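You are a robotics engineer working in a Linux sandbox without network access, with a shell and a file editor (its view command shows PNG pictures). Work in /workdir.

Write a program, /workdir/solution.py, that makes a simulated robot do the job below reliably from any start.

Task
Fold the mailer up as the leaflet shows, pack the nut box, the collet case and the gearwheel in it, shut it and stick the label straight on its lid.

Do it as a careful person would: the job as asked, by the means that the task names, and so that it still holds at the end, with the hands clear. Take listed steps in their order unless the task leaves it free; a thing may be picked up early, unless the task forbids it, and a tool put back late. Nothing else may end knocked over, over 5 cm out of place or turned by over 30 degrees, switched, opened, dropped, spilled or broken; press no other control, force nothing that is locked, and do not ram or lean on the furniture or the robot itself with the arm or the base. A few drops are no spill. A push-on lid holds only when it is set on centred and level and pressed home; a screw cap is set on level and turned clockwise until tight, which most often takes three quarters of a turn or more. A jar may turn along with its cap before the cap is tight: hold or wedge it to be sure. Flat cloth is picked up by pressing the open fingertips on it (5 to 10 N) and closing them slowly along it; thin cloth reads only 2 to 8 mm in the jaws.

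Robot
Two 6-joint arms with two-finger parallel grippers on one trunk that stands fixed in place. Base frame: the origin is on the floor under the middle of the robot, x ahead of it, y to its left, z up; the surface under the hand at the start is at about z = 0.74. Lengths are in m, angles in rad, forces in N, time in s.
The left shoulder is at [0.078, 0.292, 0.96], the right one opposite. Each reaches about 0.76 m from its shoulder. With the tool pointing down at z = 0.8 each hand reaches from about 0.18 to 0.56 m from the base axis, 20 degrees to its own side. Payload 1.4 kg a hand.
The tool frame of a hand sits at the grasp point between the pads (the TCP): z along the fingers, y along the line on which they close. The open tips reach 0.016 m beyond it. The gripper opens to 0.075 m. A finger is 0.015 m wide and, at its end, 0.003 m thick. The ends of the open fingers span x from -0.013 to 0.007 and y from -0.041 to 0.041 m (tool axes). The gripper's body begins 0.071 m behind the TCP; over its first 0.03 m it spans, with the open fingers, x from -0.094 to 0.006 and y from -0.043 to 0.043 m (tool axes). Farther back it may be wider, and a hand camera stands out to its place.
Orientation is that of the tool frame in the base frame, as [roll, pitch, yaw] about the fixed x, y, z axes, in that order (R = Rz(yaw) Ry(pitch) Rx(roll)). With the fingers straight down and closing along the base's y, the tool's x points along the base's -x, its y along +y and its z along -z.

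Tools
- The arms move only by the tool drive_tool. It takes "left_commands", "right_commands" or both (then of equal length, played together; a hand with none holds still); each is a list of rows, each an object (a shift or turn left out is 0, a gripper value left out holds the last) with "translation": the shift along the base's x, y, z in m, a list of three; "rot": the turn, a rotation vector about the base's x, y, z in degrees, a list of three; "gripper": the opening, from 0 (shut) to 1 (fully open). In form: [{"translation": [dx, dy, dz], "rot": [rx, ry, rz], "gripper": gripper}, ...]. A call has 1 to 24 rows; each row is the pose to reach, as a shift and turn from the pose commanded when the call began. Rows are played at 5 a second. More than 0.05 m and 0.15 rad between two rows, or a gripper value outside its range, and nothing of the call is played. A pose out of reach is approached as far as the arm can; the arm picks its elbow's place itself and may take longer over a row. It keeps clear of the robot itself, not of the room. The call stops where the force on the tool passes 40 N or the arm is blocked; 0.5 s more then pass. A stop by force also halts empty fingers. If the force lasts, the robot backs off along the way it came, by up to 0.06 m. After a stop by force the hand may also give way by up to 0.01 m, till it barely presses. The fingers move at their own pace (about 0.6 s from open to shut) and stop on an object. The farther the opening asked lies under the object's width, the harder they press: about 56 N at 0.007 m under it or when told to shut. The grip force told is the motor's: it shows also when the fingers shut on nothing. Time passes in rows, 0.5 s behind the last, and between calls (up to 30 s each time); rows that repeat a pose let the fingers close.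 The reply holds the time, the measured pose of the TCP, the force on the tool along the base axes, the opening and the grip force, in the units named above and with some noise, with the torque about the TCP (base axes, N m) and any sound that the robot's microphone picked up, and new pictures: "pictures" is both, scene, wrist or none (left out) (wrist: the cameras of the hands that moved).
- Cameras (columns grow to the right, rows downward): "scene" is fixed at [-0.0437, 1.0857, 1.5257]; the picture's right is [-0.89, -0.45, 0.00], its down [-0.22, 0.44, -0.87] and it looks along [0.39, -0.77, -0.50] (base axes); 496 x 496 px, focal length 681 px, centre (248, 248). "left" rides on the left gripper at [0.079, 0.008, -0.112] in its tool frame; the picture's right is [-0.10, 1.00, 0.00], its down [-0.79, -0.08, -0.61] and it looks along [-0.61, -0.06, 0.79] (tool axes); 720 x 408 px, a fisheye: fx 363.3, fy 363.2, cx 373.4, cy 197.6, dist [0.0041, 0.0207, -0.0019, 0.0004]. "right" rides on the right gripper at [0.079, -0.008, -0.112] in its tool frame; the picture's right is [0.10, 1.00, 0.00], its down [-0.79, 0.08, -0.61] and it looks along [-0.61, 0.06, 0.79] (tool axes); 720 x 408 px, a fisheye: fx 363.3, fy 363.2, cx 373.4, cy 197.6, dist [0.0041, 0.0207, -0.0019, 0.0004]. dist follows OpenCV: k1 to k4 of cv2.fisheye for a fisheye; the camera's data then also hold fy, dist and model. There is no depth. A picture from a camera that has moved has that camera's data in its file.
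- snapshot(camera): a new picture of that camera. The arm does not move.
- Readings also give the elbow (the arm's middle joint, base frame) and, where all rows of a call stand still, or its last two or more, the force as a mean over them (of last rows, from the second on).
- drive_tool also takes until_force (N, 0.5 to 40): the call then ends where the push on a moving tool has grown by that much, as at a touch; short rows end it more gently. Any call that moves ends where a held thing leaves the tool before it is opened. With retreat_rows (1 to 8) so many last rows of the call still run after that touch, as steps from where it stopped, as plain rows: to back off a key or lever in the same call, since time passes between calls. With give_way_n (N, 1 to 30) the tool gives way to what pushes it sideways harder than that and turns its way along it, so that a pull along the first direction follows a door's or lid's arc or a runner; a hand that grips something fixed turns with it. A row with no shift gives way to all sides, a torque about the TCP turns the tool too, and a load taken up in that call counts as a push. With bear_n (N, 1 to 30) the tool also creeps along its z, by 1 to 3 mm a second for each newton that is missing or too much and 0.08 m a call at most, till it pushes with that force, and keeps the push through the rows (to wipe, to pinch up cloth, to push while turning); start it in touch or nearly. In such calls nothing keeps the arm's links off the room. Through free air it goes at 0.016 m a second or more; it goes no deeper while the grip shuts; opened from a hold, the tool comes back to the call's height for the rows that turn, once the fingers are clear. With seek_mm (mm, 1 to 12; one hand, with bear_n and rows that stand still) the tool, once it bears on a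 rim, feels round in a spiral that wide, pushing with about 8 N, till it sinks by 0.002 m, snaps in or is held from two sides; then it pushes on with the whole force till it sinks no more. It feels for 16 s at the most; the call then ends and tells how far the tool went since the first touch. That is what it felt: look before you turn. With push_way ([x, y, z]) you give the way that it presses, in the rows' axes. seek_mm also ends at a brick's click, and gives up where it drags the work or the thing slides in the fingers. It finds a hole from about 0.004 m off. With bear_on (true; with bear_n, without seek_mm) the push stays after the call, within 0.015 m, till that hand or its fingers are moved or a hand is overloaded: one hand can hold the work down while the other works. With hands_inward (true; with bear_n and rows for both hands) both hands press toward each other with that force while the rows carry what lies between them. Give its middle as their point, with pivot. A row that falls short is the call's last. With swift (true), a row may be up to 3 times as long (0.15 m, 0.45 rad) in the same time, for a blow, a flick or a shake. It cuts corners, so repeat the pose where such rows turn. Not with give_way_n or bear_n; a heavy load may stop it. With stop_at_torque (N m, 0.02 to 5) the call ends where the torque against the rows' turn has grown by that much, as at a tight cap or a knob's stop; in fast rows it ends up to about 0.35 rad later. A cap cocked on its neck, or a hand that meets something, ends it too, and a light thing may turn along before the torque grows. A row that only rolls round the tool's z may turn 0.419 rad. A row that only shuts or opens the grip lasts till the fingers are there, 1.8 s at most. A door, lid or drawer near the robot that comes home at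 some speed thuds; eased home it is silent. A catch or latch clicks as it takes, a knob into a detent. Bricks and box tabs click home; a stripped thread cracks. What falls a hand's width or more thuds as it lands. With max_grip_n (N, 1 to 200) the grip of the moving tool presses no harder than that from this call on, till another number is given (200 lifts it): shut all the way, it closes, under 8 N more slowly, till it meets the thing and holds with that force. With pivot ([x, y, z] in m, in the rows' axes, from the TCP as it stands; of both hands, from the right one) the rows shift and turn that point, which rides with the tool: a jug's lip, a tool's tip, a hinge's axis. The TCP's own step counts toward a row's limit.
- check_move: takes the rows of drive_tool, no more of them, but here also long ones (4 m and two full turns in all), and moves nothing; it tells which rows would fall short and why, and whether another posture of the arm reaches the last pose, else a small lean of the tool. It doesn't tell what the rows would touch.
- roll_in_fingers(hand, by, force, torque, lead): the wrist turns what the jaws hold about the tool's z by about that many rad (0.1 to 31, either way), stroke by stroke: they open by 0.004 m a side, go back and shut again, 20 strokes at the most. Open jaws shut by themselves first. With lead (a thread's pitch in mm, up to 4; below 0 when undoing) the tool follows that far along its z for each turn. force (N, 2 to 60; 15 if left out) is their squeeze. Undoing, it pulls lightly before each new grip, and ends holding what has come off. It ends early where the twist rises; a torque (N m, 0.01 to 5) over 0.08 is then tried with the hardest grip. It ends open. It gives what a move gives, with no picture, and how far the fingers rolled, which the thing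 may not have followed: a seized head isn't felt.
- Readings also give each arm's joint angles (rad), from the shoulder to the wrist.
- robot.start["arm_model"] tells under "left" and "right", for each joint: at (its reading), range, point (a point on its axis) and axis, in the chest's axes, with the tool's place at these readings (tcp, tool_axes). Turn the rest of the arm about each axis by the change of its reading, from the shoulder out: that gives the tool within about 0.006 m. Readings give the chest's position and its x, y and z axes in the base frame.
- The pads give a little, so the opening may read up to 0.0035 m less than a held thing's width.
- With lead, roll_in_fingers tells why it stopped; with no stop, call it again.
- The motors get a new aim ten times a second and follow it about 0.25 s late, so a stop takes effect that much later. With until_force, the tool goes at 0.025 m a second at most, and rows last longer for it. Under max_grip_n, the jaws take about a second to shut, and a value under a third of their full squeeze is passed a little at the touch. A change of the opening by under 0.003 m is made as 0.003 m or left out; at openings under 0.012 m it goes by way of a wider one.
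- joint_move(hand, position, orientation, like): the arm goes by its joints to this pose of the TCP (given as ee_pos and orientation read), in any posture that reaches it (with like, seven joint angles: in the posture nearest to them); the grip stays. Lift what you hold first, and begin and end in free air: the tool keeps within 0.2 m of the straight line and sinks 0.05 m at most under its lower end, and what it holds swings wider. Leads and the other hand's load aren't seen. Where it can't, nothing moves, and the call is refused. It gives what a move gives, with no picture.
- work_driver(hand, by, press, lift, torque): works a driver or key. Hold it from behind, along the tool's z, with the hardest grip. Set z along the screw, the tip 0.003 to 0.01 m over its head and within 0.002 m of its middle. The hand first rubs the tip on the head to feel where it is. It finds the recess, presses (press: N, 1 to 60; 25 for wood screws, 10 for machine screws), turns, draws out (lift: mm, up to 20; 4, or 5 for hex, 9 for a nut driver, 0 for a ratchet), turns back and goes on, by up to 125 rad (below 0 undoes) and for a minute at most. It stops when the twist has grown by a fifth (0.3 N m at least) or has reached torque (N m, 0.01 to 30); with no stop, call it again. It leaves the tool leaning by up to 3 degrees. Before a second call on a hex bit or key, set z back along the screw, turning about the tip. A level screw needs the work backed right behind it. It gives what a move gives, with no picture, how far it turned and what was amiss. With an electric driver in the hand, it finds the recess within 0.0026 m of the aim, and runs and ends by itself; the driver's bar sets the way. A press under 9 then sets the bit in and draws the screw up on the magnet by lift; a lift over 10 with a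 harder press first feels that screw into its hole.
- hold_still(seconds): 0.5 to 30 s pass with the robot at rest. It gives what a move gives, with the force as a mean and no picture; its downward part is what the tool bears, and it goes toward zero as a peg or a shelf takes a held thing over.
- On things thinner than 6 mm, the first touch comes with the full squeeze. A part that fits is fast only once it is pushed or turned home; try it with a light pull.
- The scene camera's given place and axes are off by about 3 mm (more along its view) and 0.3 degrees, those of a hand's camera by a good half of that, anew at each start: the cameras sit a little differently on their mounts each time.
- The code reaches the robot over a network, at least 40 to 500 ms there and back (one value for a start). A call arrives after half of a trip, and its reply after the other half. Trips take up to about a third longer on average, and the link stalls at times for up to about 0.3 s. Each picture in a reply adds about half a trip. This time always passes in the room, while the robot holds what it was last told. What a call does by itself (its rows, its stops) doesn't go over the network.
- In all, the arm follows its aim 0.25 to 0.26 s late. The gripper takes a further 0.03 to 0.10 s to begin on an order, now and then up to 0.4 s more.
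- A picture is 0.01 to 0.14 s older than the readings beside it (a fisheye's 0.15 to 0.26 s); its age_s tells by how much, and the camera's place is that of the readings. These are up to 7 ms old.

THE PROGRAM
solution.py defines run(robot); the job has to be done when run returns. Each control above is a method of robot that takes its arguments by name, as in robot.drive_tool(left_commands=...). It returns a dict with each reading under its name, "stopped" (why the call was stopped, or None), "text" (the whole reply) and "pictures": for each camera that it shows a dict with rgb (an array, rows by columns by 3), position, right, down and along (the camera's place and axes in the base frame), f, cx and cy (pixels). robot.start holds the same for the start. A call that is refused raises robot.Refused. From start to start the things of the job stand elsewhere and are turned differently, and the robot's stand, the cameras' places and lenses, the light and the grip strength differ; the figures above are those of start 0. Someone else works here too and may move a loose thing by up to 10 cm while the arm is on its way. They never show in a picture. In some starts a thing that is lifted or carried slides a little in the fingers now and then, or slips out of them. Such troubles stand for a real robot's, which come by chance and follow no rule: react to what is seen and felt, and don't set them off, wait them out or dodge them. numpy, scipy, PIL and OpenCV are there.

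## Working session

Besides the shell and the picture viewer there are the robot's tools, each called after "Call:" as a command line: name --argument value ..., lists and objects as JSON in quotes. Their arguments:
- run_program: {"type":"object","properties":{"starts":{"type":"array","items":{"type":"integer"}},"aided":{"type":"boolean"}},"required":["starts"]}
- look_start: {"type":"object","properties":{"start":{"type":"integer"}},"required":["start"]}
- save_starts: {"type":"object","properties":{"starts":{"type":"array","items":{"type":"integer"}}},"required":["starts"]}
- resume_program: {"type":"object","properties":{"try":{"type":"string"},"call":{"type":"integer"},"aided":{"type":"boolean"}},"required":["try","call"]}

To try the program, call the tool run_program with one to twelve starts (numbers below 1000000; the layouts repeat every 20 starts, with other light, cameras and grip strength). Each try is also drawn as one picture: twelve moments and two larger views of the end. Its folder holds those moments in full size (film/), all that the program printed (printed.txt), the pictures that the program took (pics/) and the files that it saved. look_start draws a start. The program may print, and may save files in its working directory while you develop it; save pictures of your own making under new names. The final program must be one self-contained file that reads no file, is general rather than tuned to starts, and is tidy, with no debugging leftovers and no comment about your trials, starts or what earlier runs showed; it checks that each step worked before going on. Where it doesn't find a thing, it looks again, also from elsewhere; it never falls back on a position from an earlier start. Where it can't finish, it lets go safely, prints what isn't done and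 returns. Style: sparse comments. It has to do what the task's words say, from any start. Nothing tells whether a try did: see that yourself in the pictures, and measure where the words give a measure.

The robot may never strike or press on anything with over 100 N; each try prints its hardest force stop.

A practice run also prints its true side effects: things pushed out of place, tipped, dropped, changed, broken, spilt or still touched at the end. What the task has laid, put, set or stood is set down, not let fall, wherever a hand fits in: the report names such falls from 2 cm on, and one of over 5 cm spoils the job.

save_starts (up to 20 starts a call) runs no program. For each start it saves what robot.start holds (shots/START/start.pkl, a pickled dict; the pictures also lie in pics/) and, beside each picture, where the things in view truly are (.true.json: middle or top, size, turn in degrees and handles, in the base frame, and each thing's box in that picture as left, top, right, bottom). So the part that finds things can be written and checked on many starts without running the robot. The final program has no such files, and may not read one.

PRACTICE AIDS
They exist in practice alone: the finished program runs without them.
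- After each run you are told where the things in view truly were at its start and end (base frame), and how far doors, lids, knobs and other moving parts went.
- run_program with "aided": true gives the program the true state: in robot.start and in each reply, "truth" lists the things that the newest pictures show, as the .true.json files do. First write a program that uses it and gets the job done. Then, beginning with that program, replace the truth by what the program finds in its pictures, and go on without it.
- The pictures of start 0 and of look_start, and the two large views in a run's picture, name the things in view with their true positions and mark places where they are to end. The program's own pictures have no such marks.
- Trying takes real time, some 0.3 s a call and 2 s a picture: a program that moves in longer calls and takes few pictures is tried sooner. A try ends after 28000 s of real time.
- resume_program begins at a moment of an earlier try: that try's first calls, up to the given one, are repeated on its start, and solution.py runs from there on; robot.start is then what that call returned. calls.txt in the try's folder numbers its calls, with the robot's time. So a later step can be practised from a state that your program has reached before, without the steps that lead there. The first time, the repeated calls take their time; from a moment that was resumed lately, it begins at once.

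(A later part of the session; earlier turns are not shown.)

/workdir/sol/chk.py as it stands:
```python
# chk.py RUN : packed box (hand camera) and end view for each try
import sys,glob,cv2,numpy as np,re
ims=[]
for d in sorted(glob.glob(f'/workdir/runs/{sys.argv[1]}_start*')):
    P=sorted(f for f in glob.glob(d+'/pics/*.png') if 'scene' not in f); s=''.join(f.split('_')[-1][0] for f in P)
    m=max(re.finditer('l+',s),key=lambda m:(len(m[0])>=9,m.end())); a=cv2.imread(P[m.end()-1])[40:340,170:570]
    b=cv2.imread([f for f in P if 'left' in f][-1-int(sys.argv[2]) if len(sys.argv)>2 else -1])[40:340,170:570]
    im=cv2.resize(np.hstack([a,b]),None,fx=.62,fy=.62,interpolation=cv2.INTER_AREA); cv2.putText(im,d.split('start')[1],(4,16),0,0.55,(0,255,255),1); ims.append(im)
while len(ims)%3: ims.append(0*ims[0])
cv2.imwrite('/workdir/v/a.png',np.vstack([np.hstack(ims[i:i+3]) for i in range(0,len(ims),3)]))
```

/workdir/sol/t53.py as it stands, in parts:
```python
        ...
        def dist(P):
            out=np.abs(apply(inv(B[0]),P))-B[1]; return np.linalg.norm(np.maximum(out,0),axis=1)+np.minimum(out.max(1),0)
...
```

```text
start 179: the program ran to its end; ended at 2059 s after 804 calls; force stops 1, the hardest at 40 N; side effects: none; picture: runs/146_start179/film.png
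truly, at the start (base frame, m): mailer middle [0.408, -0.125, 0.741], turned -93.0 degrees; nut box middle [0.47, 0.229, 0.748], turned -7.0 degrees; mailer inside top [0.412, -0.125, 0.743], turned -93.0 degrees; collet case middle [0.367, 0.186, 0.748], turned -90.0 degrees; gearwheel middle [0.328, 0.327, 0.748], turned 47.0 degrees; label middle [0.56, -0.33, 0.806], turned -90.0 degrees; mailer front wall middle [0.324, -0.121, 0.741], turned to 0.0 degrees (shut 90.0, open 0.0); mailer right front ear middle [0.32, -0.223, 0.741], turned to -0.0 degrees (shut 90.0, open 0.0); mailer left inner wall middle [0.418, 0.061, 0.741], turned to -0.0 degrees (shut 90.0, open 0.0); mailer left front ear middle [0.331, -0.018, 0.741], turned to -0.0 degrees (shut 90.0, open 0.0); mailer left wall top middle [0.416, 0.026, 0.741], turned to -0.0 degrees (shut 90.0, open 0.0); mailer right outer wall middle [0.401, -0.241, 0.741], turned to -0.0 degrees (shut 90.0, open 0.0); mailer left outer wall middle [0.414, -0.009, 0.741], turned to -0.0 degrees (shut 90.0, open 0.0); mailer right wall top middle [0.399, -0.277, 0.741], turned to -0.0 degrees (shut 90.0, open 0.0); mailer right inner wall middle [0.397, -0.312, 0.741], turned to -0.0 degrees (shut 90.0, open 0.0); mailer back wall middle [0.492, -0.13, 0.741], turned to -0.0 degrees (shut 90.0, open 0.0)
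truly, at the end (base frame, m): label middle [0.391, -0.109, 0.806], turned -87.0 degrees; mailer left wall top middle [0.386, -0.034, 0.807], turned to 89.7 degrees (shut 90.0, open 0.0); mailer right wall top middle [0.393, -0.194, 0.807], turned to 89.5 degrees (shut 90.0, open 0.0); mailer left outer wall middle [0.386, -0.03, 0.774], turned to 89.6 degrees (shut 90.0, open 0.0); mailer right outer wall middle [0.394, -0.197, 0.774], turned to 89.6 degrees (shut 90.0, open 0.0); mailer left inner wall middle [0.387, -0.037, 0.775], turned to 89.7 degrees (shut 90.0, open 0.0); mailer right lid wing middle [0.395, -0.185, 0.78], turned to 90.5 degrees (shut 90.0, open 0.0); mailer right inner wall middle [0.393, -0.19, 0.775], turned to 89.8 degrees (shut 90.0, open 0.0); red gear guard middle [0.34, -0.634, 0.765], turned -90.0 degrees; mailer lid middle [0.39, -0.114, 0.804], turned to 91.5 degrees (shut 90.0, open 0.0); motor module middle [0.24, -0.631, 0.766], turned -90.0 degrees; mailer front wall middle [0.338, -0.116, 0.774], turned to 89.2 degrees (shut 90.0, open 0.0); mailer tuck flap middle [0.341, -0.116, 0.773], turned to 88.1 degrees (shut 90.0, open 0.0); mailer back wall middle [0.441, -0.111, 0.774], turned to 91.2 degrees (shut 90.0, open 0.0); leaflet middle [0.634, 0.255, 0.873], turned -90.0 degrees; headstock middle [0.27, -0.725, 0.776], turned -90.0 degrees
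truly, parts that move: mailer front wall turns from 90 (shut) to 0 (open) degrees: 0 at the start, 0 to 140.9 on the way, 89.2 at the end; mailer right front ear turns from 90 (shut) to 0 (open) degrees: -0 at the start, -13 to 134.9 on the way, 89.4 at the end; mailer left inner wall turns from 90 (shut) to 0 (open) degrees: -0 at the start, -0 to 154.7 on the way, 89.7 at the end; mailer left front ear turns from 90 (shut) to 0 (open) degrees: -0 at the start, -12.4 to 140.1 on the way, 89.4 at the end; mailer left wall top turns from 90 (shut) to 0 (open) degrees: -0 at the start, -1 to 90.6 on the way, 89.7 at the end; mailer right outer wall turns from 90 (shut) to 0 (open) degrees: -0 at the start, -0 to 90.4 on the way, 89.6 at the end; mailer left outer wall turns from 90 (shut) to 0 (open) degrees: -0 at the start, -0 to 90.4 on the way, 89.6 at the end; mailer right wall top turns from 90 (shut) to 0 (open) degrees: -0 at the start, -0 to 92.3 on the way, 89.5 at the end
The mailer is folded, packed, shut and labelled.

start 171: the program ran to its end; ended at 1943 s after 740 calls; force stops 0; side effects: none; picture: runs/146_start171/film.png
truly, at the start (base frame, m): mailer middle [0.41, -0.096, 0.741], turned -97.0 degrees; nut box middle [0.317, 0.192, 0.748], turned -30.0 degrees; mailer inside top [0.414, -0.096, 0.743], turned -97.0 degrees; collet case middle [0.416, 0.357, 0.748], turned 88.0 degrees; gearwheel middle [0.32, 0.088, 0.748], turned -29.0 degrees; label middle [0.56, -0.33, 0.806], turned -90.0 degrees; mailer right front ear middle [0.316, -0.188, 0.741], turned to -0.0 degrees (shut 90.0, open 0.0); mailer front wall middle [0.327, -0.086, 0.741], turned to 0.0 degrees (shut 90.0, open 0.0); mailer right outer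 wall middle [0.397, -0.211, 0.741], turned to -0.0 degrees (shut 90.0, open 0.0); mailer right wall top middle [0.393, -0.247, 0.741], turned to -0.0 degrees (shut 90.0, open 0.0); mailer left front ear middle [0.34, 0.016, 0.741], turned to -0.0 degrees (shut 90.0, open 0.0); mailer right inner wall middle [0.388, -0.281, 0.741], turned to -0.0 degrees (shut 90.0, open 0.0); mailer left inner wall middle [0.432, 0.09, 0.741], turned to -0.0 degrees (shut 90.0, open 0.0); mailer right back ear middle [0.48, -0.207, 0.741], turned to 0.0 degrees (shut 90.0, open 0.0); mailer back wall middle [0.494, -0.105, 0.741], turned to -0.0 degrees (shut 90.0, open 0.0); mailer left wall top middle [0.428, 0.055, 0.741], turned to -0.0 degrees (shut 90.0, open 0.0)
truly, at the end (base frame, m): label middle [0.378, -0.106, 0.806], turned -88.0 degrees; mailer left wall top middle [0.376, -0.029, 0.807], turned to 89.6 degrees (shut 90.0, open 0.0); mailer right wall top middle [0.378, -0.19, 0.807], turned to 89.1 degrees (shut 90.0, open 0.0); mailer left outer wall middle [0.376, -0.026, 0.774], turned to 89.6 degrees (shut 90.0, open 0.0); mailer right outer wall middle [0.379, -0.193, 0.774], turned to 89.6 degrees (shut 90.0, open 0.0); mailer right lid wing middle [0.38, -0.181, 0.78], turned to 89.7 degrees (shut 90.0, open 0.0); mailer left inner wall middle [0.376, -0.033, 0.775], turned to 89.8 degrees (shut 90.0, open 0.0); mailer right inner wall middle [0.378, -0.186, 0.775], turned to 90.3 degrees (shut 90.0, open 0.0); red gear guard middle [0.34, -0.635, 0.765], turned -90.0 degrees; mailer lid middle [0.378, -0.109, 0.804], turned to 91.5 degrees (shut 90.0, open 0.0); mailer front wall middle [0.325, -0.11, 0.774], turned to 89.2 degrees (shut 90.0, open 0.0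); mailer tuck flap middle [0.328, -0.11, 0.773], turned to 88.1 degrees (shut 90.0, open 0.0); motor module middle [0.24, -0.631, 0.766], turned -90.0 degrees; mailer back wall middle [0.428, -0.109, 0.774], turned to 91.2 degrees (shut 90.0, open 0.0); leaflet middle [0.621, 0.254, 0.873], turned -89.0 degrees; headstock middle [0.269, -0.725, 0.776], turned -90.0 degrees
truly, parts that move: mailer right front ear turns from 90 (shut) to 0 (open) degrees: -0 at the start, -20.2 to 134.6 on the way, 89.4 at the end; mailer front wall turns from 90 (shut) to 0 (open) degrees: 0 at the start, 0 to 143.7 on the way, 89.2 at the end; mailer right outer wall turns from 90 (shut) to 0 (open) degrees: -0 at the start, -0 to 90.4 on the way, 89.6 at the end; mailer right wall top turns from 90 (shut) to 0 (open) degrees: -0 at the start, -0 to 91.6 on the way, 89.1 at the end; mailer left front ear turns from 90 (shut) to 0 (open) degrees: -0 at the start, -20.2 to 142.3 on the way, 89.4 at the end; mailer right inner wall turns from 90 (shut) to 0 (open) degrees: -0 at the start, -0 to 154.3 on the way, 90.3 at the end; mailer left inner wall turns from 90 (shut) to 0 (open) degrees: -0 at the start, -0 to 154.4 on the way, 89.8 at the end; mailer right back ear turns from 90 (shut) to 0 (open) degrees: 0 at the start, -14.8 to 139.8 on the way, 89.4 at the end
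The mailer is folded, packed, shut and labelled.

start 164: the program ran to its end; ended at 2017 s after 729 calls; force stops 0; side effects: none; picture: runs/146_start164/film.png
truly, at the start (base frame, m): mailer middle [0.375, -0.136, 0.741], turned -94.0 degrees; nut box middle [0.405, 0.198, 0.748], turned -26.0 degrees; mailer inside top [0.379, -0.136, 0.743], turned -94.0 degrees; collet case middle [0.358, 0.394, 0.748], turned -111.0 degrees; gearwheel middle [0.28, 0.049, 0.748], turned -99.0 degrees; label middle [0.51, -0.33, 0.806], turned -90.0 degrees; mailer right outer wall middle [0.366, -0.251, 0.741], turned to -0.0 degrees (shut 90.0, open 0.0); mailer front wall middle [0.291, -0.129, 0.741], turned to 0.0 degrees (shut 90.0, open 0.0); mailer right front ear middle [0.284, -0.232, 0.741], turned to -0.0 degrees (shut 90.0, open 0.0); mailer right wall top middle [0.363, -0.287, 0.741], turned to -0.0 degrees (shut 90.0, open 0.0); mailer back wall middle [0.459, -0.142, 0.741], turned to -0.0 degrees (shut 90.0, open 0.0); mailer right back ear middle [0.449, -0.244, 0.741], turned to 0.0 degrees (shut 90.0, open 0.0); mailer right inner wall middle [0.36, -0.322, 0.741], turned to -0.0 degrees (shut 90.0, open 0.0); mailer left front ear middle [0.3, -0.027, 0.741], turned to -0.0 degrees (shut 90.0, open 0.0); mailer left outer wall middle [0.383, -0.02, 0.741], turned to -0.0 degrees (shut 90.0, open 0.0); mailer left back ear middle [0.465, -0.04, 0.741], turned to 0.0 degrees (shut 90.0, open 0.0)
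truly, at the end (base frame, m): label middle [0.393, -0.128, 0.806], turned -88.0 degrees; mailer left wall top middle [0.394, -0.053, 0.807], turned to 86.4 degrees (shut 90.0, open 0.0); mailer right wall top middle [0.396, -0.213, 0.807], turned to 89.1 degrees (shut 90.0, open 0.0); mailer left outer wall middle [0.394, -0.049, 0.774], turned to 89.6 degrees (shut 90.0, open 0.0); mailer right outer wall middle [0.396, -0.216, 0.774], turned to 89.6 degrees (shut 90.0, open 0.0); mailer left inner wall middle [0.394, -0.056, 0.775], turned to 93.0 degrees (shut 90.0, open 0.0); mailer left lid wing middle [0.396, -0.062, 0.78], turned to 93.4 degrees (shut 90.0, open 0.0); mailer right lid wing middle [0.398, -0.205, 0.78], turned to 89.5 degrees (shut 90.0, open 0.0); mailer right inner wall middle [0.396, -0.209, 0.775], turned to 90.3 degrees (shut 90.0, open 0.0); red gear guard middle [0.29, -0.635, 0.765], turned -90.0 degrees; leaflet middle [0.584, 0.262, 0.873], turned -91.0 degrees; mailer lid middle [0.395, -0.133, 0.804], turned to 91.5 degrees (shut 90.0, open 0.0); mailer front wall middle [0.343, -0.133, 0.774], turned to 89.2 degrees (shut 90.0, open 0.0); mailer tuck flap middle [0.346, -0.133, 0.773], turned to 88.1 degrees (shut 90.0, open 0.0); motor module middle [0.19, -0.631, 0.766], turned -90.0 degrees; mailer back wall middle [0.446, -0.132, 0.774], turned to 91.2 degrees (shut 90.0, open 0.0)
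truly, parts that move: mailer right outer wall turns from 90 (shut) to 0 (open) degrees: -0 at the start, -0 to 90.4 on the way, 89.6 at the end; mailer front wall turns from 90 (shut) to 0 (open) degrees: 0 at the start, 0 to 139.3 on the way, 89.2 at the end; mailer right front ear turns from 90 (shut) to 0 (open) degrees: -0 at the start, -9.6 to 134.2 on the way, 89.4 at the end; mailer right wall top turns from 90 (shut) to 0 (open) degrees: -0 at the start, -0 to 91.5 on the way, 89.1 at the end; mailer back wall turns from 90 (shut) to 0 (open) degrees: -0 at the start, -0 to 143.8 on the way, 91.2 at the end; mailer right back ear turns from 90 (shut) to 0 (open) degrees: 0 at the start, -16.6 to 141.7 on the way, 89.5 at the end; mailer right inner wall turns from 90 (shut) to 0 (open) degrees: -0 at the start, -0 to 154.3 on the way, 90.3 at the end; mailer left front ear turns from 90 (shut) to 0 (open) degrees: -0 at the start, -9 to 139.2 on the way, 89.4 at the end
The mailer is folded, packed, shut and labelled.
```

```bash
cd /workdir/sol; export OMP_NUM_THREADS=1 OPENBLAS_NUM_THREADS=1; cmp /workdir/solution.py old/final_c.py && cmp /workdir/solution.py /workdir/runs/146_start164/solution.py && echo same; python3 chk.py 146; python3 - <<'E'
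import math
# start: label (x,y,yaw), lid centre, left outer, right outer
D={182:((398,-213,-87),(398,-216),(395,-132),(399,-299)),175:((402,-137,-90),(403,-140),(401,-56),(403,-223)),197:((384,-161,-88),(383,-163),(380,-80),(386,-247)),173:((386,-161,-88),(384,-164),(382,-81),(385,-248)),168:((374,-118,-90),(376,-121),(379,-37),(373,-204)),170:((394,-58,-88),(392,-63),(389,21),(394,-146)),181:((390,-127,-88),(390,-131),(388,-47),(392,-214)),165:((371,-10,-90),(372,-13),(372,71),(372,-96)),166:((389,-46,-86),(388,-49),(386,35),(389,-132)),179:((391,-109,-87),(390,-114),(386,-30),(394,-197)),171:((378,-106,-88),(378,-109),(376,-26),(379,-193)),164:((393,-128,-88),(395,-133),(394,-49),(396,-216))}
for s,(l,c,a,b) in D.items(): print(s,'angle %.1f'%(l[2]-math.degrees(math.atan2(b[1]-a[1],b[0]-a[0]))),'off %.1f'%math.dist(l[:2],c))
E
```

```text
same
182 angle 1.6 off 3.0
175 angle -0.7 off 3.2
197 angle -0.1 off 2.2
173 angle 1.0 off 3.6
168 angle 2.1 off 3.6
170 angle 0.3 off 5.4
181 angle 0.6 off 4.0
165 angle 0.0 off 3.2
166 angle 3.0 off 3.2
179 angle 0.3 off 5.1
171 angle 1.0 off 3.0
164 angle 1.3 off 5.4
```

View /workdir/v/a.png

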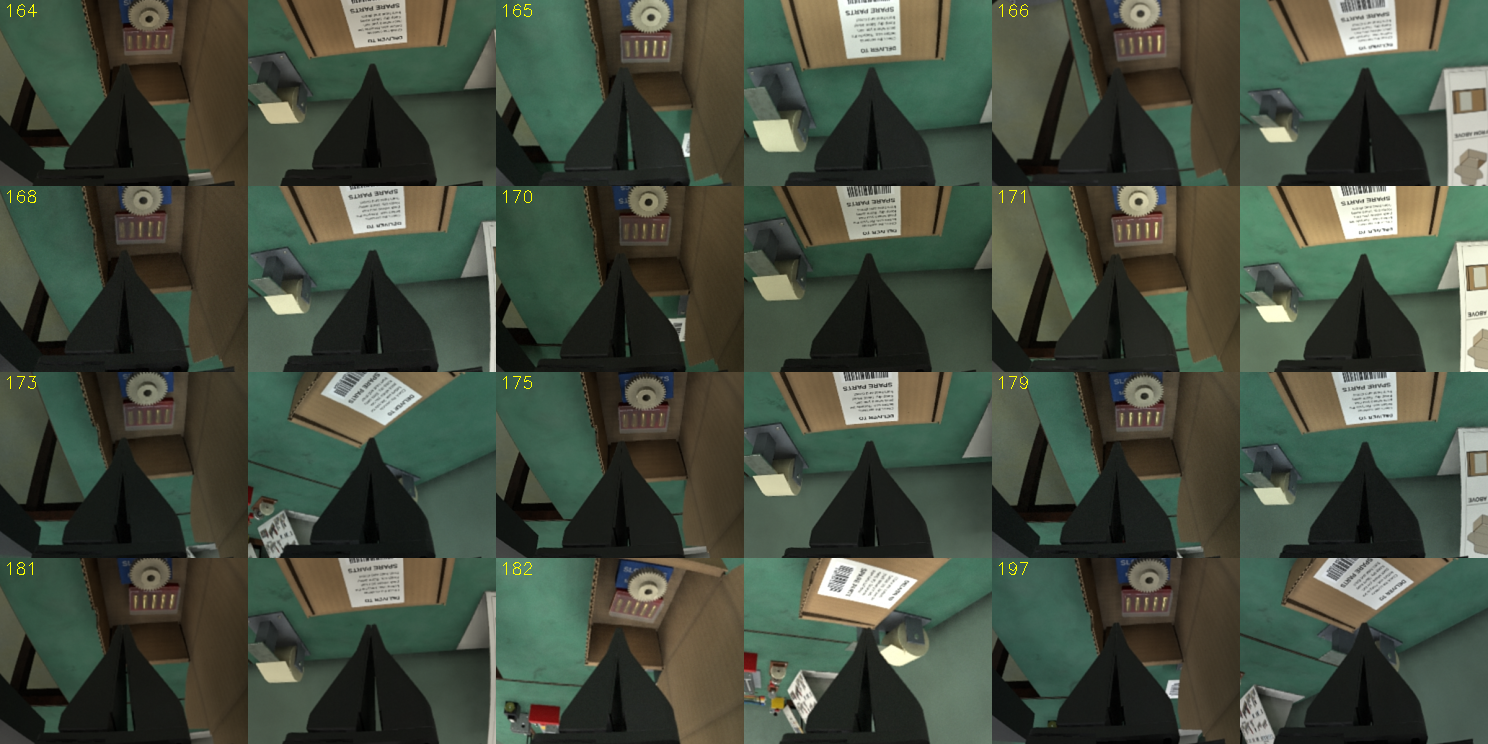

